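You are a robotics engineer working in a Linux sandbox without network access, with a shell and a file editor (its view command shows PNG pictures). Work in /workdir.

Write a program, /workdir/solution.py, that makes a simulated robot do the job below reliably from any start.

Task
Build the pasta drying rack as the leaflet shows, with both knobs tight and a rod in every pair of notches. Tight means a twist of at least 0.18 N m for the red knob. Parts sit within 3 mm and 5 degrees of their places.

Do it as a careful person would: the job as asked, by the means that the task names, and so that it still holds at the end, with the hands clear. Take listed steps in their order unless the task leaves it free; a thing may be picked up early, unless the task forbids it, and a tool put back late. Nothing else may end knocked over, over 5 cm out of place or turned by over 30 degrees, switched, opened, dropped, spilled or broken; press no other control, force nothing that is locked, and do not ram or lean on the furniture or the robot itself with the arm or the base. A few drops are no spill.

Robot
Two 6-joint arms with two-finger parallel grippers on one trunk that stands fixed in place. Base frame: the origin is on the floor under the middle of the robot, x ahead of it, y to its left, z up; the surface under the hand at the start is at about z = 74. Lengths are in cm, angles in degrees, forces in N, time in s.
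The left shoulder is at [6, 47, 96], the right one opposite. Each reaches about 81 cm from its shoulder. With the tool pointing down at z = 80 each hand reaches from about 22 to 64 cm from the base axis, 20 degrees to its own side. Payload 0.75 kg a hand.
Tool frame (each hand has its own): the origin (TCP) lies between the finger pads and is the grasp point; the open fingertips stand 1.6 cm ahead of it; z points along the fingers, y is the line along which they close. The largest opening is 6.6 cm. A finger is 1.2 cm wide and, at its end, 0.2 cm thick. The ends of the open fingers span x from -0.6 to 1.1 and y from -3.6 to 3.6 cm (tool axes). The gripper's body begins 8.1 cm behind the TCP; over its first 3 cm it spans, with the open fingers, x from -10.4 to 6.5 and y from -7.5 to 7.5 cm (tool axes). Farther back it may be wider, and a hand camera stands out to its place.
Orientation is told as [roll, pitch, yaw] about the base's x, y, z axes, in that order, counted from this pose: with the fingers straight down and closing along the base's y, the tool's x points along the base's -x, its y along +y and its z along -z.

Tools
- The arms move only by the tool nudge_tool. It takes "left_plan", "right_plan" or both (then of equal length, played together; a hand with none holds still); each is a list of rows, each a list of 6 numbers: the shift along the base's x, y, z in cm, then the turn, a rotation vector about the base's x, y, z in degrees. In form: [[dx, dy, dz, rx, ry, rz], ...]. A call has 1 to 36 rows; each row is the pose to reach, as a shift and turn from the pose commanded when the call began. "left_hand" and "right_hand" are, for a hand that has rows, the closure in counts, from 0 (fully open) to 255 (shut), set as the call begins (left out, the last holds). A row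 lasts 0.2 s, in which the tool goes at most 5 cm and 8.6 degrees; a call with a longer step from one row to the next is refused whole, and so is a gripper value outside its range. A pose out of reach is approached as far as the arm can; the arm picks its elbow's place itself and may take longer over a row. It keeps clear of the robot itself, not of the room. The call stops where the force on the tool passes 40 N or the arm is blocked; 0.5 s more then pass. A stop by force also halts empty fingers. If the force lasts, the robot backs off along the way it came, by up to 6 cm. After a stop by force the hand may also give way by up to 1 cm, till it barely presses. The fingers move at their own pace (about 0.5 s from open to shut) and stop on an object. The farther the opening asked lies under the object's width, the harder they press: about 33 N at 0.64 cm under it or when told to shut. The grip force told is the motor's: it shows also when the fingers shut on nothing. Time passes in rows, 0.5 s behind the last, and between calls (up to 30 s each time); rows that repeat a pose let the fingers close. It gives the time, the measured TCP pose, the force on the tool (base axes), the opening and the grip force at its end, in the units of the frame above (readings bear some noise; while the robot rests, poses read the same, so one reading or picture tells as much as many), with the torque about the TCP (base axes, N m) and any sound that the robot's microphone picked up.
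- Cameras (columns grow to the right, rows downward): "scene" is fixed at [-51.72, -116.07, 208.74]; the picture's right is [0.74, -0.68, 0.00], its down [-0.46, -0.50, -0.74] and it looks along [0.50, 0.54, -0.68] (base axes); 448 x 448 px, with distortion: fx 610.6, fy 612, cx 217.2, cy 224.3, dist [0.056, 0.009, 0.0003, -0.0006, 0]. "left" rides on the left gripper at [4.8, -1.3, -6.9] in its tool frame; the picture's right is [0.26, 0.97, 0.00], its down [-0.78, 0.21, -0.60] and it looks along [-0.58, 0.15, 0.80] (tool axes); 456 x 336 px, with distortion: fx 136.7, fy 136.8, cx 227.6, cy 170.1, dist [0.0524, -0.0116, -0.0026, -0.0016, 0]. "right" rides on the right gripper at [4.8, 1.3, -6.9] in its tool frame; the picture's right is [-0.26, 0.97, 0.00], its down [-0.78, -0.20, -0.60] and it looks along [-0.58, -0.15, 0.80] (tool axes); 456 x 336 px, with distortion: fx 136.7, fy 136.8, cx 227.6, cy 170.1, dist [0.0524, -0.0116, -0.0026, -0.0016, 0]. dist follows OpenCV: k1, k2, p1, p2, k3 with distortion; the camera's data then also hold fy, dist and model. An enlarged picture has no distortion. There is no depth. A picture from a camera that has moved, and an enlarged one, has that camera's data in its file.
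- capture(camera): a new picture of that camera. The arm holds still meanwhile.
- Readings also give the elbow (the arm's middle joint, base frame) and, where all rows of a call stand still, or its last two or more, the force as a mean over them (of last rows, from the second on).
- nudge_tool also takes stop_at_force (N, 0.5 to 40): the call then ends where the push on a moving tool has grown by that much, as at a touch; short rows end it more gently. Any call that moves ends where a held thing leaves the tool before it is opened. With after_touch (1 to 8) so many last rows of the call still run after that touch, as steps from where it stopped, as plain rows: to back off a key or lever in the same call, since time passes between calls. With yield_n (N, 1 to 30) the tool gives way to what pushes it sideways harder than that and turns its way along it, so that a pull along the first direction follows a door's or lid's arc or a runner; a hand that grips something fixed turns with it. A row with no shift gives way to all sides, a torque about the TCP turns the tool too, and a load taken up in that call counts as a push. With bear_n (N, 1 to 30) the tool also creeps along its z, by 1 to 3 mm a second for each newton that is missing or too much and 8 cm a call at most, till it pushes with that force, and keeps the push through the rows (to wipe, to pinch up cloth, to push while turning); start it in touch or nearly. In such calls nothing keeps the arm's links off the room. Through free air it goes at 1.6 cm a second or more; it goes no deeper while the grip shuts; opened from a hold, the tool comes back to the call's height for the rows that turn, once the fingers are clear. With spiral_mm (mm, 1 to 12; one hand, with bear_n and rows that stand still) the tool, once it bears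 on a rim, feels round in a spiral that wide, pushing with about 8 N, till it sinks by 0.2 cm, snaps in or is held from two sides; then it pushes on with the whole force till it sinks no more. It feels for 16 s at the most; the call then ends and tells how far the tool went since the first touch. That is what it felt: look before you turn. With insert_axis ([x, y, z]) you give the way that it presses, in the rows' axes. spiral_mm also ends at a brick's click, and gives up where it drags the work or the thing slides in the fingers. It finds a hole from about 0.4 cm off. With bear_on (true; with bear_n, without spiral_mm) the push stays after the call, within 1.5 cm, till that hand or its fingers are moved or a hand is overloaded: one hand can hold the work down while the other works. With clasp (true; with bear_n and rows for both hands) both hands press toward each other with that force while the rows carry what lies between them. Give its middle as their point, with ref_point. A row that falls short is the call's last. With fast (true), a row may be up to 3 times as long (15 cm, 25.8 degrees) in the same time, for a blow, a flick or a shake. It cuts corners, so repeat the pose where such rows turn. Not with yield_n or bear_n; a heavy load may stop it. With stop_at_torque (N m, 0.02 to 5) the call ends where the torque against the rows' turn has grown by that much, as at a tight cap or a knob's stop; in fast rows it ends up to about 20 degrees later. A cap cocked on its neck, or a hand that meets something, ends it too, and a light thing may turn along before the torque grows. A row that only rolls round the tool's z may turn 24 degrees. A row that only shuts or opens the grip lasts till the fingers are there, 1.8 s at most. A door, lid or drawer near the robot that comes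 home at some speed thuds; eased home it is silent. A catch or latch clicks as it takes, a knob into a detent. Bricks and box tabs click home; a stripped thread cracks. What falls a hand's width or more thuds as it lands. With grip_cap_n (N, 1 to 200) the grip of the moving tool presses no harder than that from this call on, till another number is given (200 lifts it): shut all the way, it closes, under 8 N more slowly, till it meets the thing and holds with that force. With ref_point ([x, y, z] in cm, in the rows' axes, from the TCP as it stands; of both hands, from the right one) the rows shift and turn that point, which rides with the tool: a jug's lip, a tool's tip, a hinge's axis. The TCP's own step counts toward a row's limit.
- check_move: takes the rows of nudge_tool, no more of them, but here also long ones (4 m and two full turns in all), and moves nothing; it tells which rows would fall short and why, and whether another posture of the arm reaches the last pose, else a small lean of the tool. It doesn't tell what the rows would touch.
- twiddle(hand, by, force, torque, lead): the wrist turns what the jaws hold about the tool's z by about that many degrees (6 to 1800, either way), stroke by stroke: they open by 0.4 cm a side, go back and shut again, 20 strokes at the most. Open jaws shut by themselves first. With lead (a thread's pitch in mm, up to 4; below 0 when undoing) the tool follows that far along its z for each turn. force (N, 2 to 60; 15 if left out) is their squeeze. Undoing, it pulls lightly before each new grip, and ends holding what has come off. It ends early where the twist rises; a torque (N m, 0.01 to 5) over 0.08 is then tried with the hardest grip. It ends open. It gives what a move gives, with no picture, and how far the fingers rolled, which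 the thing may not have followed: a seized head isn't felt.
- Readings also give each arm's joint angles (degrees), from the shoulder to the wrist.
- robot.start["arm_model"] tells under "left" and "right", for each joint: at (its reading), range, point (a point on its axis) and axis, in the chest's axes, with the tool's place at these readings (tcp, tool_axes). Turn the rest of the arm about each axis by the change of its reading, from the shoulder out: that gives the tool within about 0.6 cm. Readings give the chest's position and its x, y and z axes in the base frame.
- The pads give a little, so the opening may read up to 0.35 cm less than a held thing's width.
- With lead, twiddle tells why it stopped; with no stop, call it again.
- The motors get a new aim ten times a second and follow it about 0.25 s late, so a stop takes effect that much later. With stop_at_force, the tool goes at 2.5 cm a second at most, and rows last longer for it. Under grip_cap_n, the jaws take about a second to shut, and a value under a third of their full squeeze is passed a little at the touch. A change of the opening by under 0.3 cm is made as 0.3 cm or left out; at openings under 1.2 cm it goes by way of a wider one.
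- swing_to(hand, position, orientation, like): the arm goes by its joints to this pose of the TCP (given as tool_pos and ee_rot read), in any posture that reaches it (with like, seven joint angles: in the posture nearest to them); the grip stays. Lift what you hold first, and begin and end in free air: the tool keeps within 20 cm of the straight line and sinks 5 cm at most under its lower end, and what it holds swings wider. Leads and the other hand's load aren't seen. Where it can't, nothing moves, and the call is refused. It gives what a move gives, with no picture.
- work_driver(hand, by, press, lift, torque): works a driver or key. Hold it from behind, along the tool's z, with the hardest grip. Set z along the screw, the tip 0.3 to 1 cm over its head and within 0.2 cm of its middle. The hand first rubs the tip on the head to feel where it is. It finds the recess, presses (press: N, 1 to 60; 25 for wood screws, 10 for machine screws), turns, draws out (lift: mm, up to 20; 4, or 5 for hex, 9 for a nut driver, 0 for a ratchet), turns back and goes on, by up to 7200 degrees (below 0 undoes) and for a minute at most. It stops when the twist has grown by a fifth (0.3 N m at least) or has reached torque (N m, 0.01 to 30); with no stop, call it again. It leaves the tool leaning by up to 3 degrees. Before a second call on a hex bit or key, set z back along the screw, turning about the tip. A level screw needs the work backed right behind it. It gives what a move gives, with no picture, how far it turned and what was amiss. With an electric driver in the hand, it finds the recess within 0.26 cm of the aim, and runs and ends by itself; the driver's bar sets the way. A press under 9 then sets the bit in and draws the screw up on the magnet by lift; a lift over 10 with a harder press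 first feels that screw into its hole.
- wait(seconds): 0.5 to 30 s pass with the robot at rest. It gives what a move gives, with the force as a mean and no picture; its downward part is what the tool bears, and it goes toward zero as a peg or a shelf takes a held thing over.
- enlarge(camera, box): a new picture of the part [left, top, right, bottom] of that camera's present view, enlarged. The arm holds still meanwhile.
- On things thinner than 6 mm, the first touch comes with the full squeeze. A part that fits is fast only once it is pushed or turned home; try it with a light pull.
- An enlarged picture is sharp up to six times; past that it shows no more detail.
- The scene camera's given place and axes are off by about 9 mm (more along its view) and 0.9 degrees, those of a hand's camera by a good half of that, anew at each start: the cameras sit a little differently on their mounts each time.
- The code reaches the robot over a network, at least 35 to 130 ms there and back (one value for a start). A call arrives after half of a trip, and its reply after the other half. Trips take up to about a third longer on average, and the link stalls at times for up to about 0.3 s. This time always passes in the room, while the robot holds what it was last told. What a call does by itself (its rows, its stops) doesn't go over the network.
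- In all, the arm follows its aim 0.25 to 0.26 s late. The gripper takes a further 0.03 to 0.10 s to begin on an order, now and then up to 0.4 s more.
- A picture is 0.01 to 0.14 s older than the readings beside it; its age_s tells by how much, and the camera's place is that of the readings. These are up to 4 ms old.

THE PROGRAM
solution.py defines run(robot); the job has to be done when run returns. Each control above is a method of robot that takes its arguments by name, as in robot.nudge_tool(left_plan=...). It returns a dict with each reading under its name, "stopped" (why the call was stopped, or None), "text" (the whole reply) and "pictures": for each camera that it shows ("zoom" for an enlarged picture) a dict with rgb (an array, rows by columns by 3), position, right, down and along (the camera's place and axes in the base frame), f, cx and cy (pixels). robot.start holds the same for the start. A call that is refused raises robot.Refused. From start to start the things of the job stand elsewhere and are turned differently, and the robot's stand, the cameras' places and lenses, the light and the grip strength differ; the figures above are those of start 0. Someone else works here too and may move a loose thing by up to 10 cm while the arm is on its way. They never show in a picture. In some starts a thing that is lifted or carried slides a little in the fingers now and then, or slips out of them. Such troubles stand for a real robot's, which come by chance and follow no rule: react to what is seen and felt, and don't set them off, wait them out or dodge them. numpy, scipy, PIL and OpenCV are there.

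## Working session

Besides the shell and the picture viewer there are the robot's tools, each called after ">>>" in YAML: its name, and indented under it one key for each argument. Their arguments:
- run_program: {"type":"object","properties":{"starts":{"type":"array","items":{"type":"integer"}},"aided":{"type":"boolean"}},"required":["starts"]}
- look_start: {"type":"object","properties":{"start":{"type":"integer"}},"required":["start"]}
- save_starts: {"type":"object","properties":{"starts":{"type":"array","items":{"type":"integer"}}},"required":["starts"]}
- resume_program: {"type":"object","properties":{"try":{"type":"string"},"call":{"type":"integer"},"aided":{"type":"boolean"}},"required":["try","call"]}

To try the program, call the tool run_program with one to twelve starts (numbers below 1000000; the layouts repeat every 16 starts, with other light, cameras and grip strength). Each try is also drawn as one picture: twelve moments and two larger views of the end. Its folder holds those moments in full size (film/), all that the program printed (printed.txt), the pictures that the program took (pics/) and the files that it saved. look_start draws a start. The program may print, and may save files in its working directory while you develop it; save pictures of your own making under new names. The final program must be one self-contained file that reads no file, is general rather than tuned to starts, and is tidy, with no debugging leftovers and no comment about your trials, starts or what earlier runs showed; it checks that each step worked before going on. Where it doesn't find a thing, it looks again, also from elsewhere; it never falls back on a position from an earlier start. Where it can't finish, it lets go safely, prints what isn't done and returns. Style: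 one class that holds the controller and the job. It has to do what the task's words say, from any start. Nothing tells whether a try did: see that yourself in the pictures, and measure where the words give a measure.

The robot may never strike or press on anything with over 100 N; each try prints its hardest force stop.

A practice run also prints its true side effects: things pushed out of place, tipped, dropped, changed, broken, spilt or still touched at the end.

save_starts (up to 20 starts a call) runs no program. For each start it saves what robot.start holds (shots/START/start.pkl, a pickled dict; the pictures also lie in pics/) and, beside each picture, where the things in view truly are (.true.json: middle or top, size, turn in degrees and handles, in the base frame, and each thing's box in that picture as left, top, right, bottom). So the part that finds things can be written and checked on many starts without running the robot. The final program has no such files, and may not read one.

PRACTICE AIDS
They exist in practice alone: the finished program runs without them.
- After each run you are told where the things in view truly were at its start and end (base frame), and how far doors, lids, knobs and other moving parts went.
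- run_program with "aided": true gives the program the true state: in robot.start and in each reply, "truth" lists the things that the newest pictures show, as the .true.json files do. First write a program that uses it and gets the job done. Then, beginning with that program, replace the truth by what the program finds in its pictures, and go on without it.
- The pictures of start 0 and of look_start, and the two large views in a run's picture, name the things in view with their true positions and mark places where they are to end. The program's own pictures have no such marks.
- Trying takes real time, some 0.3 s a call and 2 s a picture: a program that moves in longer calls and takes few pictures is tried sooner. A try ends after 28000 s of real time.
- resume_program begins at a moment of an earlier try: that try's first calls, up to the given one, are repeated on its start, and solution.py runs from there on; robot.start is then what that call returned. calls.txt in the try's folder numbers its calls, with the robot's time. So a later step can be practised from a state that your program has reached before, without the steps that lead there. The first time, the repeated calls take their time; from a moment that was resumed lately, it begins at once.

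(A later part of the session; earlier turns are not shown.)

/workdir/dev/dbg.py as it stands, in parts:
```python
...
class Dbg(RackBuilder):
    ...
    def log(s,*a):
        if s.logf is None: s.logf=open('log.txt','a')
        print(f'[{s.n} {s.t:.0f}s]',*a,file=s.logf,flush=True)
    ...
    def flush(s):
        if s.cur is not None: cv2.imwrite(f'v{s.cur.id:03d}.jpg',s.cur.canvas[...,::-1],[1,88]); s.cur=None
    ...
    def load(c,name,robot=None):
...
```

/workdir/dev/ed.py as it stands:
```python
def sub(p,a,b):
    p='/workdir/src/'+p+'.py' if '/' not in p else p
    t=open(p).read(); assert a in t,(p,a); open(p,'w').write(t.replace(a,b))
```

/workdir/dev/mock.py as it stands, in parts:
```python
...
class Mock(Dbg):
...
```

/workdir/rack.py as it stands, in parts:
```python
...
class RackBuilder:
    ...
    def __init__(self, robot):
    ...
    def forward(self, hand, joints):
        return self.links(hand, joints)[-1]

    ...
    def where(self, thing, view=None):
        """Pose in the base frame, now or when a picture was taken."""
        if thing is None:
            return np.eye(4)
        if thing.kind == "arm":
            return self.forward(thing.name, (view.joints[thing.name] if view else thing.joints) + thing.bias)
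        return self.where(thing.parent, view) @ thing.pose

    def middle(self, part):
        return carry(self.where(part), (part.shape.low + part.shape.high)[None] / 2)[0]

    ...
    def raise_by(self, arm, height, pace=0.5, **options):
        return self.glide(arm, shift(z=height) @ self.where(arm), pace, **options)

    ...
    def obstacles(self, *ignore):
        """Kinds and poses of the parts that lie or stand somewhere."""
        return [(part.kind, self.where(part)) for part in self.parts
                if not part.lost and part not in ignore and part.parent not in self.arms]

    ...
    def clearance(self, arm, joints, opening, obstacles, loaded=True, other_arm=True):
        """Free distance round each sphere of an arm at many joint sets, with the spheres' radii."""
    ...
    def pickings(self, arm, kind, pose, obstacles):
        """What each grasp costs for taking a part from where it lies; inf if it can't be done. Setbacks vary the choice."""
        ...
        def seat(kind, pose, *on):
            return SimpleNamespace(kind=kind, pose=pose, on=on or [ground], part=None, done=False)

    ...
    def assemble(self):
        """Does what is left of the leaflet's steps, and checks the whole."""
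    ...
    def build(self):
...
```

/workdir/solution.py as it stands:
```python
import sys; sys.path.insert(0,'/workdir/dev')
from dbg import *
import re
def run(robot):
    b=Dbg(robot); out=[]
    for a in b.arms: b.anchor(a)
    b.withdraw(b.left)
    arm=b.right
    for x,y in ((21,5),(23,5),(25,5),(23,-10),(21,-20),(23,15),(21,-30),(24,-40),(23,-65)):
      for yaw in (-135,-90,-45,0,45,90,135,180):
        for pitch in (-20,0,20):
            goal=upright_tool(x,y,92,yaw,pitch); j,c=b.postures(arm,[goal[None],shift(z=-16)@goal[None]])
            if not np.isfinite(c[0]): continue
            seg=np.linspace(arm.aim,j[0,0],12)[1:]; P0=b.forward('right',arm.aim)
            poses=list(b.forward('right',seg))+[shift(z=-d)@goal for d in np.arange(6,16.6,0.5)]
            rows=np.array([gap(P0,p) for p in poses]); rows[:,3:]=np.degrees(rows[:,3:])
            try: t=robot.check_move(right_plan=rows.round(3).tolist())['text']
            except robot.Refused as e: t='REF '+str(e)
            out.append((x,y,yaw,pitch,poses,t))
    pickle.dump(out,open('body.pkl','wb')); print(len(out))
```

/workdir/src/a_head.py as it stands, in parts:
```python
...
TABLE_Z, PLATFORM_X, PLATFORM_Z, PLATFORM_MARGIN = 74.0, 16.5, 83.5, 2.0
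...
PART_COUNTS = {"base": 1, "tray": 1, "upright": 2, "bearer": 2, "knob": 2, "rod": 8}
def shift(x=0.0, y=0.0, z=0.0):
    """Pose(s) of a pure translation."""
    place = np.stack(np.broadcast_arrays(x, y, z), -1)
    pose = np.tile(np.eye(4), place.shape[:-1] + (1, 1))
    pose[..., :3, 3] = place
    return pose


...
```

```bash
cd /workdir; cat dev/dbg.py dev/mock.py dev/lg.sh dev/build.py dev/ed.py; cat src/d_kin.py
```

```text
import os; os.environ['OMP_NUM_THREADS']=os.environ['OPENBLAS_NUM_THREADS']='1'
import sys; sys.path[:0]=['/workdir','/workdir/dev']
from rack import *
import pickle,time,traceback
np.set_printoptions(linewidth=220,suppress=True,precision=2)
cv2.setNumThreads(1)
def tw(t): return np.r_[t[:3],np.degrees(t[3:])]
class Dbg(RackBuilder):
    last=None; n=0; t=0; npic=0; logf=None; cur=None; truth=None
    def log(s,*a):
        if s.logf is None: s.logf=open('log.txt','a')
        print(f'[{s.n} {s.t:.0f}s]',*a,file=s.logf,flush=True)
    def call(s,tool,**k):
        s.n+=1; r=super().call(tool,**k); s.last=r if 'time' in r else s.last
        if 'time' in r: s.t=r['time']
        if r.get('truth'): s.truth=r['truth']
        extra=[l for l in r['text'].split('\n') if not l.startswith(('left_','right_','chest','time','right joints','left joints','stops so'))] if tool!='enlarge' else []
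        if extra: s.log('REPLY',tool,extra)
        return r
    def flush(s):
        if s.cur is not None: cv2.imwrite(f'v{s.cur.id:03d}.jpg',s.cur.canvas[...,::-1],[1,88]); s.cur=None
    def photograph(s,arm,points=None):
        s.flush(); v=super().photograph(arm,points); s.npic+=1; v.id=s.npic; v.canvas=np.clip(255*(v.image/255)**0.8,0,255).astype(np.uint8); s.cur=v
        with open('views.pkl','ab') as fh: pickle.dump((v.id,v.arm.name,v.image.round().astype(np.uint8),v.green,v.focal,v.centre,v.joints,s.cov.astype(np.float32),[(x.pose,x.parent and x.parent.name,x.lost,getattr(x,'bias',None),getattr(x,'opening',None)) for x in s.things]),fh)
        cv2.putText(v.canvas,f'{v.id} c{s.n}',(3,12),0,0.45,(255,255,0)); return v
    def accept(s,view,thing,f):
        before=s.relation(thing,view.arm.camera,view)[0]; ok=super().accept(view,thing,f)
        if f is not None:
            s.log('  v',view.id,thing.name,'OK' if ok else 'BAD',f'q={f.quality:.2f}/{f.weakest:.2f} n={f.count}','d',tw(to_twist(invert(before)@f.pose)))
            for q,w in zip(s.project(view,carry(f.pose,f.edges.points)),f.weight): cv2.circle(view.canvas,(int(q[0]*8),int(q[1]*8)),6,(0,255,255) if w>0.4 else (255,0,0),-1,cv2.LINE_AA,3)
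            if view is not s.cur: s.flush(); s.cur=view
        return ok
    def drive(s,arm,path,*a,**k):
        t=s.t; ok=super().drive(arm,path,*a,**k)
        s.log(' drive',arm.name,len(path),f'{s.t-t:.1f}s','' if ok else 'FAILED','at',s.where(arm)[:3,3],'miss',tw(gap(s.where(arm),s.forward(arm.name,path[-1]))),'q',np.degrees(path[-1]-arm.joints-arm.bias),'F',s.last[arm.name+'_wrist_force'],'o',arm.opening)
        return ok
    def play(s,arm,aims,**k):
        a0=arm.aim; ok=super().play(arm,aims,**k)
        if not ok: s.log('PLAYFAIL from',np.degrees(a0),'at',np.degrees(arm.joints),'to',np.degrees(aims[-1]))
        return ok
    def start_thread(s,seat):
        ok=super().start_thread(seat); s.log('THREAD',ok,tw(gap(s.target(seat),s.where(s.right.load)))); return ok
    def roll(s,arm,*a,**k):
        ok=super().roll(arm,*a,**k); s.log(' rolled',ok,round(np.degrees(arm.joints[5])),'twist',round(arm.twist,2),'o',arm.opening,'z',round(s.where(arm)[2,3],2)); return ok
    def regrip(s,seat):
        h=super().regrip(seat); s.log(' regrip',round(h,2)); return h
    def lower_into(s,seat):
        ok=super().lower_into(seat); s.log('LOWERED',ok,tw(gap(s.target(seat),s.where(s.right.load)))); return ok
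    def settle(s,arm,goal,point=FINGERTIP,*a,**k):
        ok=super().settle(arm,goal,point,*a,**k); s.log(' settled',ok,tw(gap(s.where(arm)@shift(*point),goal@shift(*point)))); return ok
    def push(s,arm,point,force):
        super().push(arm,point,force); s.log(' pushed',force,s.where(arm)[:3,3],s.last[arm.name+'_wrist_force'])
    def fill(s,seat):
        s.log('FILL',seat.kind); super().fill(seat); s.log('FILLED',seat.part.name,f'{s.misfit(seat):.2f}',tw(gap(s.target(seat),s.where(seat.part)))); s.dump(f'f{sum(x.part is not None for x in s.seats):02d}.pkl')
    def close_on(s,arm,part,index):
        s.log('GRASP',arm.name,part.name,index); super().close_on(arm,part,index); s.log(' gripped',arm.opening)
    def lay_down(s,arm,pose,j):
        s.log('LAY',arm.name,arm.load.name,pose[:3,3]); super().lay_down(arm,pose,j)
    def slide_base(s,site):
        s.log('SLIDE',tw(to_twist(site))); super().slide_base(site); s.log('SLID',tw(gap(site,s.where(s.base))))
    def prepare_site(s):
        super().prepare_site(); s.dump('f00.pkl')
    def attempt(s,*steps):
        try:
            for st in steps: st()
            return True
        except (RuntimeError,ValueError,s.robot.Refused) as e:
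            s.log('SETBACK',repr(e),[f.name for f in traceback.extract_tb(e.__traceback__) if 'rack' in f.filename]); s.dump(f'set{s.n}.pkl'); s.nset=getattr(s,'nset',0)+1
            if s.nset<5: print(s.n,e)
            return False
    def inspect(s):
        s.log('INSPECT'); super().inspect()
        for x in s.seats:
            if x.part: s.log(' seat',x.part.name,f'{s.misfit(x):.2f}','own',tw(gap(s.target(x),s.where(x.part)))[:3],'base',tw(to_twist(invert(s.where(s.base)@x.pose)@s.where(x.part))))
        s.log('INSPECTED',sum(x.done for x in s.seats),'lost',[p.name for p in s.parts if p.lost])
    def wring(s,f):
        t=super().wring(f); s.log('WRUNG',round(t,2),'friction',round(f,2)); return t
    def take_stock(s,views):
        first=s.table is None; super().take_stock(views); s.report(); s.dump('stock.pkl' if first else f'stock{s.n}.pkl')
    def report(s):
        for a in s.arms: s.log(a.name,'bias',np.degrees(a.bias),'sd',np.degrees(np.sqrt(np.diag(s.cov)[a.slot])),'cam',a.camera.pose[:3,3])
        for p in s.parts:
            W=s.where(p); ax=W[:3,2 if p.kind in('rod','upright') else 0]
            s.log(p.name,'LOST' if p.lost else '',s.middle(p),round(np.degrees(np.arctan2(ax[1],ax[0])),1),'on',p.parent and p.parent.name)
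    def dump(s,name,**extra):
        d={k:v for k,v in s.__dict__.items() if k not in('robot','logf','cur','shapes','grasps','last','lastfit')}; d['extra']=extra
        pickle.dump(d,open(name,'wb')); s.log('DUMP',name,'call',s.n)
    @classmethod
    def load(c,name,robot=None):
        s=c.__new__(c); s.__dict__.update(pickle.load(open(name,'rb'))); s.robot=robot; s.shapes=s.part_shapes(); s.grasps=s.part_grasps()
        if not hasattr(s,'seats'): s.base=s.parts[0]; s.seats=s.rack_seats(); s.reserved=np.zeros(MAP_X.shape,bool)
        old=s.seats; s.seats=s.rack_seats()
        for a,c in zip(old,s.seats):
            c.part=a.part; c.done=getattr(a,'done',a.part is not None)
            if a.part: a.part.seat=c
        for p in s.parts: p.shape=s.shapes[p.kind]; p.fallen=getattr(p,'fallen',False); p.spot=getattr(p,'spot',None)
        s.stalls=getattr(s,'stalls',0)
        for a in s.arms: a.gripping=getattr(a,'gripping',False)
        if robot: s.last=robot.start; s.note(robot.start)
        return s
    def scene_shot(s,name,p,half=37):
        if not hasattr(s,'scam'): s.scam={k:v for k,v in s.call('capture',camera='scene')['pictures']['scene'].items() if k!='rgb'}
        c=s.scam; d=p-np.array(c['position']); z=d@c['along']; u=c['cx']+c['f']*(d@c['right'])/z; v=c['cy']+c['f']*(d@c['down'])/z
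        im=s.call('enlarge',camera='scene',box=[int(u-half),int(v-half),int(u+half),int(v+half)])['pictures']['zoom']['rgb']; cv2.imwrite(f's_{name}.png',im[...,::-1])
    def st(s,t,seat,part): s.log(t,tw(gap(s.target(seat),s.where(part))),'F',s.last['right_wrist_force'],'M',s.last['right_moment'],'q6',round(np.degrees(s.right.joints[5]),1),'o',s.right.opening)
from dbg import *
class Mock(Dbg):
    grip=0; rows=0
    def call(s,tool,**k): s.n+=1; return {'stopped':'x','text':''}
    def play(s,arm,aims,**o):
        s.n+=1; s.t+=0.5+0.2*len(aims); s.last={a.name+'_wrist_force':0 for a in s.arms}
        c=o.get(arm.name+'_hand')
        if c is not None: arm.opening=s.grip if c==255 else 6.6*(1-c/255)
        q=aims[-1]-arm.lag-arm.trim
        for _ in range(3): j=q-s.sag(arm,q if _==0 else j)
        arm.twist=0
        if c is not None: arm.gripping=c==255
        if c is None or len(aims)>1: arm.joints=j
        arm.aim=aims[-1]; return True
    def close_on(s,arm,part,index): s.grip=s.grasps[part.kind].width[index]; super().close_on(arm,part,index)
    def photograph(s,arm,points=None): s.npic+=1; s.n+=1
    def measure(s,v,t): return True
    def follow(s,v,m): return [True]*len(m)
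    def start_thread(s,seat): s.line_up(seat); return True
    def tighten(s,seat): s.roll(s.right,160,23); seat.part.pose=seat.part.pose@shift(z=-0.5)
    def dump(s,*a,**k): pass
if __name__=='__main__':
    Dbg.__init__(Mock.__new__(Mock),SimpleNamespace(start=pickle.load(open('/workdir/shots/0/start.pkl','rb'))))
    for d in sys.argv[1:]:
        os.chdir('/workdir/runs/'+d); b=Mock.load('stock.pkl'); b.logf=open('mock.txt','w'); t=time.time(); b.t=0
        try:
            b.assemble()
            r='ok'
        except Exception: r=traceback.format_exc()[-400:]
        L=open('mock.txt').read()
        print(d,r,f'cpu {time.time()-t:.0f}s sim {b.t:.0f}s calls {b.n} pics {b.npic} grasps',L.count('GRASP'),'lays',L.count('LAY'),'slides',L.count('SLIDE'),flush=True)
#!/bin/bash
# lg.sh run_start [from-regex] [to-regex]: compact log
sed -n "/${2:-DUMP}/,/${3:-ZZZZ}/p" /workdir/runs/$1/log.txt | grep -v 'out of sight' | sed 's/  */ /g; s/ q \[[^]]*\]//; s/\[ /[/g; s/ \]/]/g' | cut -c1-${W:-150}
import glob,re
t='\n'.join(open(f).read().strip('\n')+'\n'+('\n' if f.endswith(('a_head.py',)) else '') for f in sorted(glob.glob('/workdir/src/*.py')))
open('/workdir/rack.py','w').write(t)
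def sub(p,a,b):
    p='/workdir/src/'+p+'.py' if '/' not in p else p
    t=open(p).read(); assert a in t,(p,a); open(p,'w').write(t.replace(a,b))
    # ------------------------------------------------------------------ kinematics

    @staticmethod
    def links(hand, joints):
        """Frames after each of the six joints, and last the tool's, for one or many joint sets."""
        q = np.moveaxis(joints, -1, 0)
        waist = shift(*SHOULDER[hand]) @ turn("z", q[0])
        upper = waist @ turn("y", q[1] + ELBOW_BEND)
        elbow = upper @ shift(z=UPPER_ARM) @ turn("y", q[2] - ELBOW_BEND - np.pi / 2)
        forearm = elbow @ shift(x=FOREARM) @ turn("x", q[3])
        wrist = forearm @ turn("y", q[4])
        flange = wrist @ turn("x", q[5])
        return waist, upper, elbow, forearm, wrist, flange, flange @ shift(x=HAND) @ spin("y", 90)

    def forward(self, hand, joints):
        return self.links(hand, joints)[-1]

    @staticmethod
    def inverse(hand, pose, roll=0.0):
        """Elbow-up joint angles for tool pose(s), with the forearm's roll on the side of `roll`."""
        wrist = pose[..., :3, 3] - HAND * pose[..., :3, 2] - SHOULDER[hand]
        waist, span = np.arctan2(wrist[..., 1], wrist[..., 0]), np.linalg.norm(wrist, axis=-1)
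        slant = np.arccos(wrist[..., 2] / span)
        upper = slant - np.arccos(np.clip((UPPER_ARM ** 2 + span ** 2 - FOREARM ** 2) / (2 * UPPER_ARM * span), -1, 1))
        fore = slant + np.arccos(np.clip((FOREARM ** 2 + span ** 2 - UPPER_ARM ** 2) / (2 * FOREARM * span), -1, 1))
        m = turn("y", np.pi / 2 - fore) @ turn("z", -waist) @ pose @ spin("y", -90)
        side = np.where(np.cos(np.arctan2(m[..., 1, 0], -m[..., 2, 0]) - roll) < 0, -1, 1)
        return np.stack([waist, upper - ELBOW_BEND, fore - upper + ELBOW_BEND,
                         np.arctan2(side * m[..., 1, 0], -side * m[..., 2, 0]),
                         side * np.arccos(np.clip(m[..., 0, 0], -1, 1)),
                         np.arctan2(side * m[..., 0, 1], side * m[..., 0, 2])], -1)

    def joint_twists(self, hand, joints, pose):
        """How a pose that rides on the tool moves, in its own axes, as each joint turns."""
        back = invert(pose)
        return np.array([adjoint(back @ frame)[:, 3 + axis]
                         for frame, axis in zip(self.links(hand, joints), (2, 1, 1, 0, 1, 0))]).T
```

```bash
cd /workdir/dev; cat > /tmp/m1.py <<'E'
from mock import *
Dbg.__init__(Mock.__new__(Mock),SimpleNamespace(start=pickle.load(open('/workdir/shots/0/start.pkl','rb'))))
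os.chdir('/workdir/runs/013_start12')
class M(Mock):
    def route(s,arm,goal,opening):
        p=super().route(arm,goal,opening)
        if p is None:
            f,r=s.clearance(arm,np.array([arm.joints+arm.bias,goal]),opening,s.obstacles())
            print('noroute',np.degrees(arm.joints+arm.bias),np.degrees(goal),f.min(1),f.argmin(1),s.forward(arm.name,goal)[:3,3])
        return p
b=M.load('stock.pkl'); b.logf=open('mock.txt','w'); b.t=0
try: b.assemble()
except Exception as e: print(e)
for p in b.parts: print(p.name,b.middle(p))
E
PYTHONPATH=. python3 /tmp/m1.py
```

```text
Traceback (most recent call last):
  File "/tmp/m1.py", line 1, in <module>
    from mock import *
  File "/workdir/dev/mock.py", line 1, in <module>
    from dbg import *
  File "/workdir/dev/dbg.py", line 3, in <module>
    from rack import *
  File "/workdir/rack.py", line 10, in <module>
    import cv2
ModuleNotFoundError: No module named 'cv2'
```

```bash
cd /workdir/dev; echo "PP=$PYTHONPATH"; PYTHONPATH=.:$PYTHONPATH python3 /tmp/m1.py
```

```text
noroute [ 40.49  26.54  55.17  -0.    98.29 160.4 ] [ 46.55  21.55 114.36  28.96  44.85  85.18] [5.65 1.22] [ 2 33] [ 27.47 -14.4   81.4 ]
noroute [ 40.49  28.35  46.33  -0.   105.33 160.4 ] [ 46.55  21.55 114.36  28.96  44.85  85.18] [8.55 1.22] [ 2 33] [ 27.47 -14.4   81.4 ]
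noroute [ 40.49  32.3   33.43  -0.   114.26 160.4 ] [ 46.55  21.55 114.36  28.96  44.85  85.18] [12.98  1.22] [11 33] [ 27.47 -14.4   81.4 ]
noroute [ 40.49  41.04  10.68  -0.   127.02 160.4 ] [ 46.55  21.55 114.36  28.96  44.85  85.18] [9.24 1.22] [47 33] [ 27.47 -14.4   81.4 ]
the right arm found no way
base 1 [ 38.   -26.    75.53]
tray 1 [ 38.   -26.    77.49]
upright 1 [ 33.18 -36.44  85.4 ]
upright 2 [ 42.82 -15.56  85.4 ]
bearer 1 [ 42.82 -15.56  94.5 ]
bearer 2 [ 33.18 -36.44  94.5 ]
knob 1 [ 42.82 -15.56  96.55]
knob 2 [ 25.74 -12.13  75.1 ]
rod 1 [49.27 29.95 75.71]
rod 2 [49.52 26.76 75.68]
rod 3 [49.02 33.13 75.73]
rod 4 [48.81 36.31 75.74]
rod 5 [47.87 49.02 75.75]
rod 6 [48.56 39.49 75.78]
rod 7 [48.1  45.86 75.75]
rod 8 [47.09 57.27 74.84]
```

```bash
cd /workdir/dev; cat > /tmp/e.py <<'E'
from ed import sub
sub('j_site','''        """The base at a site, and what stands on it by the time that a kind is fetched. Bearers count as walls."""
        order = list(PART_COUNTS)
        return [("base", site)] + [(seat.kind, shift(z=z) @ site @ seat.pose) for seat in self.seats
                                   if order.index(seat.kind) <= order.index(kind) and seat.kind != "rod"
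                                   for z in ((-10, -5, 0, 6) if seat.kind == "bearer" else (0,))]
''','''        """The base at a site, and what stands on it by the time that a kind is fetched."""
        order = list(PART_COUNTS)
        return self.walled([("base", site)] + [(seat.kind, site @ seat.pose) for seat in self.seats
                                               if order.index(seat.kind) <= order.index(kind) and seat.kind != "rod"])
''')
sub('g_plan','''    def room(self, points, obstacles):''','''    @staticmethod
    def walled(obstacles):
        """The obstacles, with walls in place of the fitted bearers: a hand is hard to get out from under them."""
        return obstacles + [(kind, shift(z=z) @ pose) for kind, pose in obstacles
                            if kind == "bearer" and pose[2, 3] > TABLE_Z + 15 for z in (-10, -5, 6)]

    def room(self, points, obstacles):''')
sub('g_plan','''                self.raise_by(arm, 3)
''','''                self.raise_by(arm, np.clip(84 - self.where(arm)[2, 3], 0, 3))
''')
sub('i_grasp','''        right, left = [self.pickings(arm, part.kind, self.where(part), self.obstacles(part)) for arm in self.arms]
''','''        pose, obstacles = self.where(part), self.obstacles(part)
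        right, left = [np.minimum(self.pickings(arm, part.kind, pose, self.walled(obstacles)),
                                  self.pickings(arm, part.kind, pose, obstacles) + 6) for arm in self.arms]
''')
E
PYTHONPATH=.:$PYTHONPATH python3 /tmp/e.py; python3 build.py; (python3 mock.py 013_start12 013_start15 013_start8 &  python3 mock.py 009_start0 009_start3; wait)
```

```text
009_start0 ok cpu 14s sim 481s calls 464 pics 152 grasps 26 lays 2 slides 1
013_start12 ok cpu 15s sim 489s calls 490 pics 162 grasps 27 lays 3 slides 1
009_start3 ok cpu 17s sim 493s calls 464 pics 152 grasps 26 lays 2 slides 1
013_start15 ok cpu 16s sim 492s calls 460 pics 150 grasps 26 lays 2 slides 1
013_start8 ok cpu 17s sim 504s calls 495 pics 165 grasps 27 lays 4 slides 1
```

```bash
cd /workdir; df -h . | tail -1; du -sh runs; cat > dev/wrap.py <<'E'
import sys; sys.path.insert(0,'/workdir/dev')
from dbg import *
def run(robot):
    b=Dbg(robot)
    try: b.build()
    except Exception: b.log(traceback.format_exc()); print('EXC')
    b.flush()
E
cp dev/wrap.py solution.py
```

```text
/dev/vda        252G  2.6G   79G   4% /
1.2G	runs
```

>>> run_program:
  starts: [16,17,18,19,20,21,22,23,24,25,26,27]

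```text
start 16: the program ran to its end; ended at 245 s after 200 calls; force stops 0; side effects: none; picture: runs/027_start16/film.png
truly, at the start (base frame, cm): rack base middle [47.5, -8.9, 75.5], turned -83.0 degrees; flour tray middle [40.9, -53.6, 74.9], turned -103.0 degrees; square upright middle [34.9, -30.6, 75.3], turned -80.0 degrees; notched bearer middle [23.1, -11.3, 74.9], turned -89.0 degrees; square upright middle [42.8, -36.5, 75.3], turned -90.0 degrees; notched bearer middle [31.5, -9.8, 74.9], turned 84.0 degrees; drying rod middle [45.7, 39.5, 74.7], turned -170.0 degrees; drying rod middle [44.0, 28.8, 75.6], turned -2.0 degrees; drying rod middle [43.9, 25.6, 75.6], turned -2.0 degrees; drying rod middle [43.8, 22.4, 75.6], turned -2.0 degrees; drying rod middle [43.7, 19.2, 75.6], turned -2.0 degrees; drying rod middle [43.6, 16.0, 75.6], turned -2.0 degrees; drying rod middle [43.6, 12.8, 75.6], turned -2.0 degrees; drying rod middle [43.5, 9.6, 75.6], turned -2.0 degrees; red knob middle [28.8, -51.2, 75.1], turned 162.0 degrees; red knob middle [27.1, -46.1, 75.1], turned -177.0 degrees
truly, at the end (base frame, cm): rack base middle [47.5, -8.9, 75.5], turned -83.0 degrees; flour tray middle [40.9, -53.6, 74.9], turned -103.0 degrees; square upright middle [34.9, -30.6, 75.3], turned -80.0 degrees; notched bearer middle [23.1, -11.3, 74.9], turned -89.0 degrees; square upright middle [42.8, -36.5, 75.3], turned -90.0 degrees; notched bearer middle [31.5, -9.8, 74.9], turned 84.0 degrees; drying rod middle [45.7, 39.5, 74.7], turned -170.0 degrees; drying rod middle [44.0, 28.8, 75.6], turned -2.0 degrees; drying rod middle [43.9, 25.6, 75.6], turned -2.0 degrees; drying rod middle [43.8, 22.4, 75.6], turned -2.0 degrees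; drying rod middle [43.7, 19.2, 75.6], turned -2.0 degrees; drying rod middle [43.6, 16.0, 75.6], turned -2.0 degrees; drying rod middle [43.6, 12.8, 75.6], turned -2.0 degrees; drying rod middle [43.5, 9.6, 75.6], turned -2.0 degrees; red knob middle [28.8, -51.2, 75.1], turned 162.0 degrees; red knob middle [27.1, -46.1, 75.1], turned -177.0 degrees
44 the base is not in sight
66 the base is not in sight
88 the base is not in sight
110 the base is not in sight
Not done: tray, upright, upright, bearer, bearer, knob, knob, rod, rod, rod, rod, rod, rod, rod, rod

start 17: the program ran to its end; ended at 418 s after 318 calls; force stops 0; side effects: rack knob1 is still touched; picture: runs/027_start17/film.png
truly, at the start (base frame, cm): rack base middle [49.0, -7.3, 75.5], turned -91.0 degrees; flour tray middle [39.0, -52.4, 74.9], turned 84.0 degrees; square upright middle [46.1, -25.9, 75.3], turned -88.0 degrees; notched bearer middle [27.8, -5.4, 74.9], turned -92.0 degrees; square upright middle [45.8, -35.2, 75.3], turned -89.0 degrees; notched bearer middle [36.9, -8.5, 74.9], turned -96.0 degrees; drying rod middle [45.0, 35.8, 75.6], turned -1.0 degrees; drying rod middle [45.0, 32.6, 75.6], turned -1.0 degrees; drying rod middle [42.6, 46.3, 74.7], turned -11.0 degrees; drying rod middle [44.9, 26.2, 75.6], turned -1.0 degrees; drying rod middle [44.8, 23.0, 75.6], turned -1.0 degrees; drying rod middle [44.8, 19.8, 75.6], turned -1.0 degrees; drying rod middle [44.7, 16.6, 75.6], turned -1.0 degrees; drying rod middle [44.7, 13.4, 75.6], turned -1.0 degrees; red knob middle [30.2, -38.4, 75.1], turned 113.0 degrees; red knob middle [30.9, -28.1, 75.1], turned -34.0 degrees
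truly, at the end (base frame, cm): rack base middle [42.4, -22.5, 75.5], turned -89.0 degrees; flour tray middle [42.3, -22.6, 77.5], turned 91.0 degrees; square upright middle [42.6, -34.0, 85.4], turned -89.0 degrees; notched bearer middle [42.6, -34.0, 94.5], turned -179.0 degrees; square upright middle [42.1, -10.9, 85.5], turned -90.0 degrees; notched bearer middle [42.1, -10.9, 94.5], turned 179.0 degrees; drying rod middle [45.0, 35.8, 75.6], turned -1.0 degrees; drying rod middle [45.0, 32.6, 75.6], turned -1.0 degrees; drying rod middle [42.6, 46.3, 74.7], turned -11.0 degrees; drying rod middle [44.9, 26.2, 75.6], turned -1.0 degrees; drying rod middle [44.8, 23.0, 75.6], turned -1.0 degrees; drying rod middle [44.8, 19.8, 75.6], turned -1.0 degrees; drying rod middle [44.7, 16.6, 75.6], turned -1.0 degrees; drying rod middle [44.7, 13.4, 75.6], turned -1.0 degrees; red knob middle [30.2, -38.4, 75.1], turned 113.0 degrees; red knob middle [42.1, -10.8, 96.6], turned 7.0 degrees
124 the right arm found no way
209 bearer 2 slipped out of the right hand
EXC

start 18: the program ran to its end; ended at 366 s after 294 calls; force stops 1, the hardest at 46 N; side effects: none; picture: runs/027_start18/film.png
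truly, at the start (base frame, cm): rack base middle [58.6, -6.7, 75.5], turned 87.0 degrees; flour tray middle [50.6, -48.8, 74.9], turned 166.0 degrees; square upright middle [53.2, -25.7, 75.3], turned -98.0 degrees; notched bearer middle [29.2, -9.8, 74.9], turned -94.0 degrees; square upright middle [51.8, -35.6, 75.3], turned -99.0 degrees; notched bearer middle [37.7, -11.2, 74.9], turned -85.0 degrees; drying rod middle [54.8, 45.4, 74.7], turned 171.0 degrees; drying rod middle [44.0, 34.5, 75.6], turned 0.0 degrees; drying rod middle [44.0, 31.3, 75.6], turned 0.0 degrees; drying rod middle [44.0, 28.1, 75.6], turned 0.0 degrees; drying rod middle [44.0, 24.9, 75.6], turned 0.0 degrees; drying rod middle [44.0, 21.7, 75.6], turned 0.0 degrees; drying rod middle [39.1, 11.4, 74.7], turned 0.0 degrees; drying rod middle [44.0, 15.3, 75.6], turned 0.0 degrees; red knob middle [46.0, -18.2, 75.1], turned 46.0 degrees; red knob middle [36.8, -34.1, 75.1], turned -7.0 degrees
truly, at the end (base frame, cm): rack base middle [51.7, -38.5, 75.5], turned 81.0 degrees; flour tray middle [32.1, -61.2, 74.9], turned -91.0 degrees; square upright middle [40.2, -27.6, 76.7], turned 89.0 degrees; notched bearer middle [29.2, -9.8, 74.9], turned -94.0 degrees; square upright middle [53.0, -68.5, 75.3], turned -90.0 degrees; notched bearer middle [37.7, -11.2, 74.9], turned -85.0 degrees; drying rod middle [54.8, 45.4, 74.7], turned 171.0 degrees; drying rod middle [44.0, 34.5, 75.6], turned 0.0 degrees; drying rod middle [44.0, 31.3, 75.6], turned 0.0 degrees; drying rod middle [44.0, 28.1, 75.6], turned 0.0 degrees; drying rod middle [44.0, 24.9, 75.6], turned 0.0 degrees; drying rod middle [44.0, 21.7, 75.6], turned 0.0 degrees; drying rod middle [39.1, 11.4, 74.7], turned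 0.0 degrees; drying rod middle [44.0, 15.3, 75.6], turned 0.0 degrees; red knob middle [46.0, -18.2, 75.1], turned 46.0 degrees; red knob middle [36.8, -34.1, 75.1], turned -7.0 degrees
116 tray 1 does not show in the right hand
154 base 1 is not where it was
176 tray 1 does not show in the right hand
198 tray 1 does not show in the right hand
Not done: tray, upright, upright, bearer, bearer, knob, knob, rod, rod, rod, rod, rod, rod, rod, rod

start 19: the program ran to its end; ended at 365 s after 297 calls; force stops 0; side effects: rack knob1 is still touched; picture: runs/027_start19/film.png
truly, at the start (base frame, cm): rack base middle [57.3, -16.6, 75.5], turned 97.0 degrees; flour tray middle [54.6, -57.6, 74.9], turned 38.0 degrees; square upright middle [56.0, -36.3, 75.3], turned -91.0 degrees; notched bearer middle [33.6, -13.9, 74.9], turned -82.0 degrees; square upright middle [51.1, -41.1, 75.3], turned -92.0 degrees; notched bearer middle [42.8, -18.3, 74.9], turned -88.0 degrees; drying rod middle [49.7, 26.5, 75.6], turned -4.0 degrees; drying rod middle [48.4, 41.4, 74.7], turned -28.0 degrees; drying rod middle [49.3, 20.1, 75.6], turned -4.0 degrees; drying rod middle [49.1, 16.9, 75.6], turned -4.0 degrees; drying rod middle [48.9, 13.7, 75.6], turned -4.0 degrees; drying rod middle [48.6, 10.5, 75.6], turned -4.0 degrees; drying rod middle [48.4, 7.3, 75.6], turned -4.0 degrees; drying rod middle [48.2, 4.1, 75.6], turned -4.0 degrees; red knob middle [35.5, -44.0, 75.1], turned 161.0 degrees; red knob middle [36.7, -50.5, 75.1], turned 103.0 degrees
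truly, at the end (base frame, cm): rack base middle [42.4, -18.7, 75.5], turned 107.0 degrees; flour tray middle [42.5, -18.7, 77.5], turned -73.0 degrees; square upright middle [38.9, -7.7, 85.4], turned -74.0 degrees; notched bearer middle [38.9, -7.7, 94.5], turned -164.0 degrees; square upright middle [45.7, -29.6, 85.5], turned -74.0 degrees; notched bearer middle [45.6, -29.5, 94.6], turned 14.0 degrees; drying rod middle [49.7, 26.5, 75.6], turned -4.0 degrees; drying rod middle [48.4, 41.4, 74.7], turned -28.0 degrees; drying rod middle [49.3, 20.1, 75.6], turned -4.0 degrees; drying rod middle [49.1, 16.9, 75.6], turned -4.0 degrees; drying rod middle [48.9, 13.7, 75.6], turned -4.0 degrees; drying rod middle [48.6, 10.5, 75.6], turned -4.0 degrees; drying rod middle [48.4, 7.3, 75.6], turned -4.0 degrees; drying rod middle [48.2, 4.1, 75.6], turned -4.0 degrees; red knob middle [35.5, -44.0, 75.1], turned 161.0 degrees; red knob middle [45.6, -29.5, 96.6], turned -54.0 degrees
EXC

start 20: the program ran to its end; ended at 378 s after 282 calls; force stops 0; side effects: rack knob0 is still touched; picture: runs/027_start20/film.png
truly, at the start (base frame, cm): rack base middle [43.8, -13.4, 75.5], turned -95.0 degrees; flour tray middle [42.1, -61.4, 74.9], turned -22.0 degrees; square upright middle [45.5, -33.8, 75.3], turned -92.0 degrees; notched bearer middle [24.5, -19.1, 74.9], turned 95.0 degrees; square upright middle [44.1, -43.3, 75.3], turned -117.0 degrees; notched bearer middle [30.9, -17.6, 74.9], turned -85.0 degrees; drying rod middle [40.2, 27.6, 75.6], turned -4.0 degrees; drying rod middle [40.0, 24.4, 75.6], turned -4.0 degrees; drying rod middle [43.6, 39.8, 74.7], turned 161.0 degrees; drying rod middle [39.6, 18.0, 75.6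], turned -4.0 degrees; drying rod middle [39.4, 14.8, 75.6], turned -4.0 degrees; drying rod middle [39.2, 11.6, 75.6], turned -4.0 degrees; drying rod middle [39.0, 8.4, 75.6], turned -4.0 degrees; drying rod middle [38.8, 5.3, 75.6], turned -4.0 degrees; red knob middle [24.5, -56.2, 75.1], turned 82.0 degrees; red knob middle [23.1, -35.7, 75.1], turned 68.0 degrees
truly, at the end (base frame, cm): rack base middle [44.6, -21.2, 75.5], turned -69.0 degrees; flour tray middle [44.6, -21.2, 77.5], turned -69.0 degrees; square upright middle [40.4, -10.4, 85.5], turned -70.0 degrees; notched bearer middle [48.8, -31.9, 94.5], turned 21.0 degrees; square upright middle [48.8, -31.9, 85.4], turned -69.0 degrees; notched bearer middle [40.3, -10.4, 94.6], turned 20.0 degrees; drying rod middle [40.2, 27.6, 75.6], turned -4.0 degrees; drying rod middle [40.0, 24.4, 75.6], turned -4.0 degrees; drying rod middle [43.6, 39.8, 74.7], turned 161.0 degrees; drying rod middle [39.6, 18.0, 75.6], turned -4.0 degrees; drying rod middle [39.4, 14.8, 75.6], turned -4.0 degrees; drying rod middle [39.2, 11.6, 75.6], turned -4.0 degrees; drying rod middle [39.0, 8.4, 75.6], turned -4.0 degrees; drying rod middle [38.8, 5.3, 75.6], turned -4.0 degrees; red knob middle [40.3, -10.4, 96.6], turned 125.0 degrees; red knob middle [23.1, -35.7, 75.1], turned 68.0 degrees
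180 bearer 2 can't be fitted as it is held
184 bearer 2 can't be fitted as it is held
EXC

start 21: the program ran to its end; ended at 364 s after 289 calls; force stops 0; side effects: rack knob0 is still touched; picture: runs/027_start21/film.png
truly, at the start (base frame, cm): rack base middle [47.8, -9.2, 75.5], turned -88.0 degrees; flour tray middle [46.1, -50.0, 74.9], turned -70.0 degrees; square upright middle [46.4, -30.7, 75.3], turned -93.0 degrees; notched bearer middle [24.0, -7.8, 74.9], turned -89.0 degrees; square upright middle [40.9, -35.8, 75.3], turned -90.0 degrees; notched bearer middle [30.7, -8.8, 74.9], turned -89.0 degrees; drying rod middle [37.3, 32.1, 75.6], turned -1.0 degrees; drying rod middle [45.7, 40.2, 74.7], turned -175.0 degrees; drying rod middle [37.1, 25.7, 75.6], turned -1.0 degrees; drying rod middle [37.1, 22.5, 75.6], turned -1.0 degrees; drying rod middle [37.0, 19.3, 75.6], turned -1.0 degrees; drying rod middle [36.9, 16.1, 75.6], turned -1.0 degrees; drying rod middle [36.9, 12.9, 75.6], turned -1.0 degrees; drying rod middle [36.8, 9.7, 75.6], turned -1.0 degrees; red knob middle [25.9, -36.5, 75.1], turned -164.0 degrees; red knob middle [24.2, -43.2, 75.1], turned -142.0 degrees
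truly, at the end (base frame, cm): rack base middle [43.8, -20.4, 75.5], turned -74.0 degrees; flour tray middle [43.7, -20.4, 77.5], turned -74.0 degrees; square upright middle [40.6, -9.4, 85.4], turned -74.0 degrees; notched bearer middle [40.6, -9.4, 94.5], turned -164.0 degrees; square upright middle [46.9, -31.4, 85.5], turned -75.0 degrees; notched bearer middle [46.8, -31.3, 94.6], turned 13.0 degrees; drying rod middle [37.3, 32.1, 75.6], turned -1.0 degrees; drying rod middle [45.7, 40.2, 74.7], turned -175.0 degrees; drying rod middle [37.1, 25.7, 75.6], turned -1.0 degrees; drying rod middle [37.1, 22.5, 75.6], turned -1.0 degrees; drying rod middle [37.0, 19.3, 75.6], turned -1.0 degrees; drying rod middle [36.9, 16.1, 75.6], turned -1.0 degrees; drying rod middle [36.9, 12.9, 75.6], turned -1.0 degrees; drying rod middle [36.8, 9.7, 75.6], turned -1.0 degrees; red knob middle [46.8, -31.2, 96.6], turned 65.0 degrees; red knob middle [24.2, -43.2, 75.1], turned -142.0 degrees
EXC

start 22: the program ran to its end; ended at 395 s after 315 calls; force stops 0; side effects: rack knob0 is still touched; picture: runs/027_start22/film.png
truly, at the start (base frame, cm): rack base middle [44.4, 4.7, 75.5], turned -77.0 degrees; flour tray middle [54.9, -38.9, 74.9], turned 107.0 degrees; square upright middle [38.0, -15.7, 75.3], turned -81.0 degrees; notched bearer middle [23.3, 7.3, 74.9], turned -97.0 degrees; square upright middle [34.9, -23.8, 75.3], turned -96.0 degrees; notched bearer middle [30.6, 3.6, 74.9], turned -95.0 degrees; drying rod middle [47.2, 49.1, 75.6], turned -14.0 degrees; drying rod middle [46.4, 46.0, 75.6], turned -14.0 degrees; drying rod middle [45.6, 42.9, 75.6], turned -14.0 degrees; drying rod middle [44.9, 39.8, 75.6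], turned -14.0 degrees; drying rod middle [44.1, 36.7, 75.6], turned -14.0 degrees; drying rod middle [43.3, 33.6, 75.6], turned -14.0 degrees; drying rod middle [42.6, 30.5, 75.6], turned -14.0 degrees; drying rod middle [41.8, 27.4, 75.6], turned -14.0 degrees; red knob middle [23.4, -10.4, 75.1], turned 8.0 degrees; red knob middle [27.7, -32.5, 75.1], turned 135.0 degrees
truly, at the end (base frame, cm): rack base middle [43.6, -21.7, 75.5], turned -76.0 degrees; flour tray middle [43.6, -21.8, 77.5], turned -77.0 degrees; square upright middle [40.8, -10.5, 85.4], turned -76.0 degrees; notched bearer middle [40.8, -10.5, 94.5], turned 14.0 degrees; square upright middle [46.3, -32.8, 85.5], turned -78.0 degrees; notched bearer middle [46.2, -32.7, 94.6], turned 10.0 degrees; drying rod middle [47.2, 49.1, 75.6], turned -14.0 degrees; drying rod middle [46.4, 46.0, 75.6], turned -14.0 degrees; drying rod middle [45.6, 42.9, 75.6], turned -14.0 degrees; drying rod middle [44.9, 39.8, 75.6], turned -14.0 degrees; drying rod middle [44.1, 36.7, 75.6], turned -14.0 degrees; drying rod middle [43.3, 33.6, 75.6], turned -14.0 degrees; drying rod middle [42.6, 30.5, 75.6], turned -14.0 degrees; drying rod middle [41.8, 27.4, 75.6], turned -14.0 degrees; red knob middle [46.2, -32.7, 96.6], turned 91.0 degrees; red knob middle [27.7, -32.5, 75.1], turned 135.0 degrees
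161 upright 1 is not where it was
EXC

start 23: the program ran to its end; ended at 437 s after 325 calls; force stops 0; side effects: rack knob0 is still touched; picture: runs/027_start23/film.png
truly, at the start (base frame, cm): rack base middle [52.7, -20.5, 75.5], turned -99.0 degrees; flour tray middle [64.0, -67.8, 74.9], turned 13.0 degrees; square upright middle [52.6, -40.2, 75.3], turned -98.0 degrees; notched bearer middle [31.9, -11.8, 74.9], turned -94.0 degrees; square upright middle [45.8, -49.4, 75.3], turned -80.0 degrees; notched bearer middle [39.5, -18.9, 74.9], turned -90.0 degrees; drying rod middle [52.2, 34.7, 74.7], turned -8.0 degrees; drying rod middle [47.9, 19.2, 75.6], turned 8.0 degrees; drying rod middle [48.4, 16.1, 75.6], turned 8.0 degrees; drying rod middle [48.8, 12.9, 75.6], turned 8.0 degrees; drying rod middle [49.2, 9.7, 75.6], turned 8.0 degrees; drying rod middle [49.6, 6.6, 75.6], turned 8.0 degrees; drying rod middle [50.1, 3.4, 75.6], turned 8.0 degrees; drying rod middle [50.5, 0.2, 75.6], turned 8.0 degrees; red knob middle [37.5, -57.5, 75.1], turned 11.0 degrees; red knob middle [35.2, -36.4, 75.1], turned 7.0 degrees
truly, at the end (base frame, cm): rack base middle [48.2, -27.5, 75.5], turned -85.0 degrees; flour tray middle [48.2, -27.5, 77.5], turned -85.0 degrees; square upright middle [49.1, -39.0, 85.4], turned -85.0 degrees; notched bearer middle [49.1, -39.0, 94.5], turned -175.0 degrees; square upright middle [47.2, -16.0, 85.5], turned -87.0 degrees; notched bearer middle [47.2, -16.0, 94.6], turned 2.0 degrees; drying rod middle [52.2, 34.7, 74.7], turned -8.0 degrees; drying rod middle [47.9, 19.2, 75.6], turned 8.0 degrees; drying rod middle [48.4, 16.1, 75.6], turned 8.0 degrees; drying rod middle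 [48.8, 12.9, 75.6], turned 8.0 degrees; drying rod middle [49.2, 9.7, 75.6], turned 8.0 degrees; drying rod middle [49.6, 6.6, 75.6], turned 8.0 degrees; drying rod middle [50.1, 3.4, 75.6], turned 8.0 degrees; drying rod middle [50.5, 0.2, 75.6], turned 8.0 degrees; red knob middle [47.3, -16.0, 96.7], turned 101.0 degrees; red knob middle [35.2, -36.4, 75.1], turned 7.0 degrees
85 the right arm found no way
89 the right arm found no way
EXC

start 24: the program ran to its end; ended at 493 s after 429 calls; force stops 0; side effects: rack knob0 is still touched; picture: runs/027_start24/film.png
truly, at the start (base frame, cm): rack base middle [62.4, -9.8, 75.5], turned 85.0 degrees; flour tray middle [57.1, -53.3, 74.9], turned 93.0 degrees; square upright middle [55.0, -30.3, 75.3], turned -100.0 degrees; notched bearer middle [33.0, -22.5, 74.9], turned -84.0 degrees; square upright middle [54.7, -38.7, 75.3], turned -90.0 degrees; notched bearer middle [43.4, -8.7, 74.9], turned -97.0 degrees; drying rod middle [52.6, 31.6, 75.6], turned 3.0 degrees; drying rod middle [52.8, 28.4, 75.6], turned 3.0 degrees; drying rod middle [55.7, 42.4, 74.7], turned -9.0 degrees; drying rod middle [53.1, 22.0, 75.6], turned 3.0 degrees; drying rod middle [53.2, 18.8, 75.6], turned 3.0 degrees; drying rod middle [53.4, 15.6, 75.6], turned 3.0 degrees; drying rod middle [53.5, 12.4, 75.6], turned 3.0 degrees; drying rod middle [53.7, 9.2, 75.6], turned 3.0 degrees; red knob middle [39.8, -31.2, 75.1], turned -77.0 degrees; red knob middle [50.3, -6.4, 75.1], turned 122.0 degrees
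truly, at the end (base frame, cm): rack base middle [50.5, -45.9, 75.5], turned 87.0 degrees; flour tray middle [50.4, -45.9, 77.5], turned 87.0 degrees; square upright middle [49.9, -57.4, 85.5], turned -95.0 degrees; notched bearer middle [49.8, -57.3, 94.6], turned -6.0 degrees; square upright middle [51.1, -34.4, 85.4], turned -93.0 degrees; notched bearer middle [51.1, -34.4, 94.5], turned -3.0 degrees; drying rod middle [52.6, 31.6, 75.6], turned 3.0 degrees; drying rod middle [52.8, 28.4, 75.6], turned 3.0 degrees; drying rod middle [55.7, 42.4, 74.7], turned -9.0 degrees; drying rod middle [53.1, 22.0, 75.6], turned 3.0 degrees; drying rod middle [53.2, 18.8, 75.6], turned 3.0 degrees; drying rod middle [53.4, 15.6, 75.6], turned 3.0 degrees; drying rod middle [53.5, 12.4, 75.6], turned 3.0 degrees; drying rod middle [53.7, 9.2, 75.6], turned 3.0 degrees; red knob middle [49.8, -57.3, 96.6], turned 27.0 degrees; red knob middle [49.9, -6.5, 75.1], turned 115.0 degrees
202 upright 2 has slid in the fingers
291 bearer 2 has slid in the fingers
EXC

start 25: the program ran to its end; ended at 418 s after 333 calls; force stops 0; side effects: rack knob1 is still touched; picture: runs/027_start25/film.png
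truly, at the start (base frame, cm): rack base middle [41.0, -2.1, 75.5], turned -92.0 degrees; flour tray middle [66.5, -40.6, 74.9], turned -130.0 degrees; square upright middle [43.3, -21.8, 75.3], turned -89.0 degrees; notched bearer middle [24.3, 1.7, 74.9], turned -97.0 degrees; square upright middle [38.2, -28.6, 75.3], turned -84.0 degrees; notched bearer middle [30.8, -1.0, 74.9], turned -90.0 degrees; drying rod middle [37.7, 42.7, 75.6], turned -6.0 degrees; drying rod middle [34.8, 49.3, 74.7], turned 175.0 degrees; drying rod middle [37.0, 36.3, 75.6], turned -6.0 degrees; drying rod middle [36.7, 33.2, 75.6], turned -6.0 degrees; drying rod middle [36.3, 30.0, 75.6], turned -6.0 degrees; drying rod middle [36.0, 26.8, 75.6], turned -6.0 degrees; drying rod middle [35.7, 23.6, 75.6], turned -6.0 degrees; drying rod middle [35.3, 20.4, 75.6], turned -6.0 degrees; red knob middle [24.2, -37.8, 75.1], turned 158.0 degrees; red knob middle [45.2, -48.0, 75.1], turned -121.0 degrees
truly, at the end (base frame, cm): rack base middle [43.1, -18.6, 75.5], turned -78.0 degrees; flour tray middle [43.2, -18.7, 77.5], turned 102.0 degrees; square upright middle [45.5, -29.8, 85.4], turned -78.0 degrees; notched bearer middle [45.5, -29.8, 94.5], turned -168.0 degrees; square upright middle [40.7, -7.3, 85.4], turned -79.0 degrees; notched bearer middle [40.7, -7.3, 94.5], turned 13.0 degrees; drying rod middle [37.7, 42.7, 75.6], turned -6.0 degrees; drying rod middle [34.8, 49.3, 74.7], turned 175.0 degrees; drying rod middle [37.0, 36.3, 75.6], turned -6.0 degrees; drying rod middle [36.7, 33.2, 75.6], turned -6.0 degrees; drying rod middle [36.3, 30.0, 75.6], turned -6.0 degrees; drying rod middle [36.0, 26.8, 75.6], turned -6.0 degrees; drying rod middle [35.7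, 23.6, 75.6], turned -6.0 degrees; drying rod middle [35.3, 20.4, 75.6], turned -6.0 degrees; red knob middle [24.2, -37.8, 75.1], turned 158.0 degrees; red knob middle [40.7, -7.3, 96.5], turned 47.0 degrees
163 upright 1 slipped out of the right hand
EXC

start 26: the program ran to its end; ended at 407 s after 327 calls; force stops 0; side effects: rack knob0 is still touched; picture: runs/027_start26/film.png
truly, at the start (base frame, cm): rack base middle [47.6, -15.1, 75.5], turned 94.0 degrees; flour tray middle [40.2, -58.0, 74.9], turned -96.0 degrees; square upright middle [53.7, -35.9, 75.3], turned -91.0 degrees; notched bearer middle [27.0, -19.7, 74.9], turned -103.0 degrees; square upright middle [47.7, -42.0, 75.3], turned -91.0 degrees; notched bearer middle [34.7, -12.3, 74.9], turned -89.0 degrees; drying rod middle [42.4, 30.5, 75.6], turned 1.0 degrees; drying rod middle [42.4, 27.3, 75.6], turned 1.0 degrees; drying rod middle [42.5, 24.1, 75.6], turned 1.0 degrees; drying rod middle [42.5, 20.9, 75.6], turned 1.0 degrees; drying rod middle [42.6, 17.7, 75.6], turned 1.0 degrees; drying rod middle [42.6, 14.5, 75.6], turned 1.0 degrees; drying rod middle [42.7, 11.3, 75.6], turned 1.0 degrees; drying rod middle [42.7, 8.1, 75.6], turned 1.0 degrees; red knob middle [36.6, -30.0, 75.1], turned -101.0 degrees; red knob middle [28.6, -48.2, 75.1], turned 102.0 degrees
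truly, at the end (base frame, cm): rack base middle [47.8, -30.0, 75.5], turned 97.0 degrees; flour tray middle [47.8, -30.2, 77.5], turned -84.0 degrees; square upright middle [49.0, -41.4, 85.4], turned -85.0 degrees; notched bearer middle [46.5, -18.6, 94.5], turned -173.0 degrees; square upright middle [46.5, -18.6, 85.4], turned -83.0 degrees; notched bearer middle [49.0, -41.4, 94.5], turned 3.0 degrees; drying rod middle [42.4, 30.5, 75.6], turned 1.0 degrees; drying rod middle [42.4, 27.3, 75.6], turned 1.0 degrees; drying rod middle [42.5, 24.1, 75.6], turned 1.0 degrees; drying rod middle [42.5, 20.9, 75.6], turned 1.0 degrees; drying rod middle [42.6, 17.7, 75.6], turned 1.0 degrees; drying rod middle [42.6, 14.5, 75.6], turned 1.0 degrees; drying rod middle [42.7, 11.3, 75.6], turned 1.0 degrees; drying rod middle [42.7, 8.1, 75.6], turned 1.0 degrees; red knob middle [48.9, -41.4, 96.5], turned 20.0 degrees; red knob middle [28.6, -48.2, 75.1], turned 102.0 degrees
181 upright 1 has slid in the fingers
EXC

start 27: the program ran to its end; ended at 553 s after 439 calls; force stops 0; side effects: rack knob1 is still touched; picture: runs/027_start27/film.png
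truly, at the start (base frame, cm): rack base middle [55.5, -1.0, 75.5], turned -82.0 degrees; flour tray middle [63.4, -43.0, 74.9], turned 66.0 degrees; square upright middle [52.4, -22.0, 75.3], turned -88.0 degrees; notched bearer middle [35.0, -1.4, 74.9], turned -90.0 degrees; square upright middle [53.6, -27.7, 75.3], turned -97.0 degrees; notched bearer middle [42.4, 0.3, 74.9], turned -88.0 degrees; drying rod middle [44.8, 40.9, 75.6], turned 1.0 degrees; drying rod middle [61.3, 50.1, 74.7], turned 0.0 degrees; drying rod middle [44.8, 34.5, 75.6], turned 1.0 degrees; drying rod middle [44.9, 31.3, 75.6], turned 1.0 degrees; drying rod middle [44.9, 28.1, 75.6], turned 1.0 degrees; drying rod middle [44.9, 24.9, 75.6], turned 1.0 degrees; drying rod middle [45.0, 21.7, 75.6], turned 1.0 degrees; drying rod middle [45.0, 18.5, 75.6], turned 1.0 degrees; red knob middle [35.1, -18.9, 75.1], turned -122.0 degrees; red knob middle [45.3, -34.2, 75.1], turned 37.0 degrees
truly, at the end (base frame, cm): rack base middle [44.9, -35.7, 75.5], turned -93.0 degrees; flour tray middle [45.0, -35.7, 77.5], turned -93.0 degrees; square upright middle [44.2, -47.2, 85.4], turned -95.0 degrees; notched bearer middle [44.2, -47.2, 94.5], turned 173.0 degrees; square upright middle [45.6, -24.2, 85.4], turned -93.0 degrees; notched bearer middle [45.6, -24.2, 94.5], turned 177.0 degrees; drying rod middle [44.8, 40.9, 75.6], turned 1.0 degrees; drying rod middle [61.3, 50.1, 74.7], turned 0.0 degrees; drying rod middle [44.8, 34.5, 75.6], turned 1.0 degrees; drying rod middle [44.9, 31.3, 75.6], turned 1.0 degrees; drying rod middle [44.9, 28.1, 75.6], turned 1.0 degrees; drying rod middle [44.9, 24.9, 75.6], turned 1.0 degrees; drying rod middle [45.0, 21.7, 75.6], turned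 1.0 degrees; drying rod middle [45.0, 18.5, 75.6], turned 1.0 degrees; red knob middle [35.1, -18.9, 75.1], turned -122.0 degrees; red knob middle [44.2, -47.2, 96.5], turned 137.0 degrees
73 knob 2 is not where it was
270 upright 1 does not go in
294 upright 1 has slid in the fingers
EXC
```

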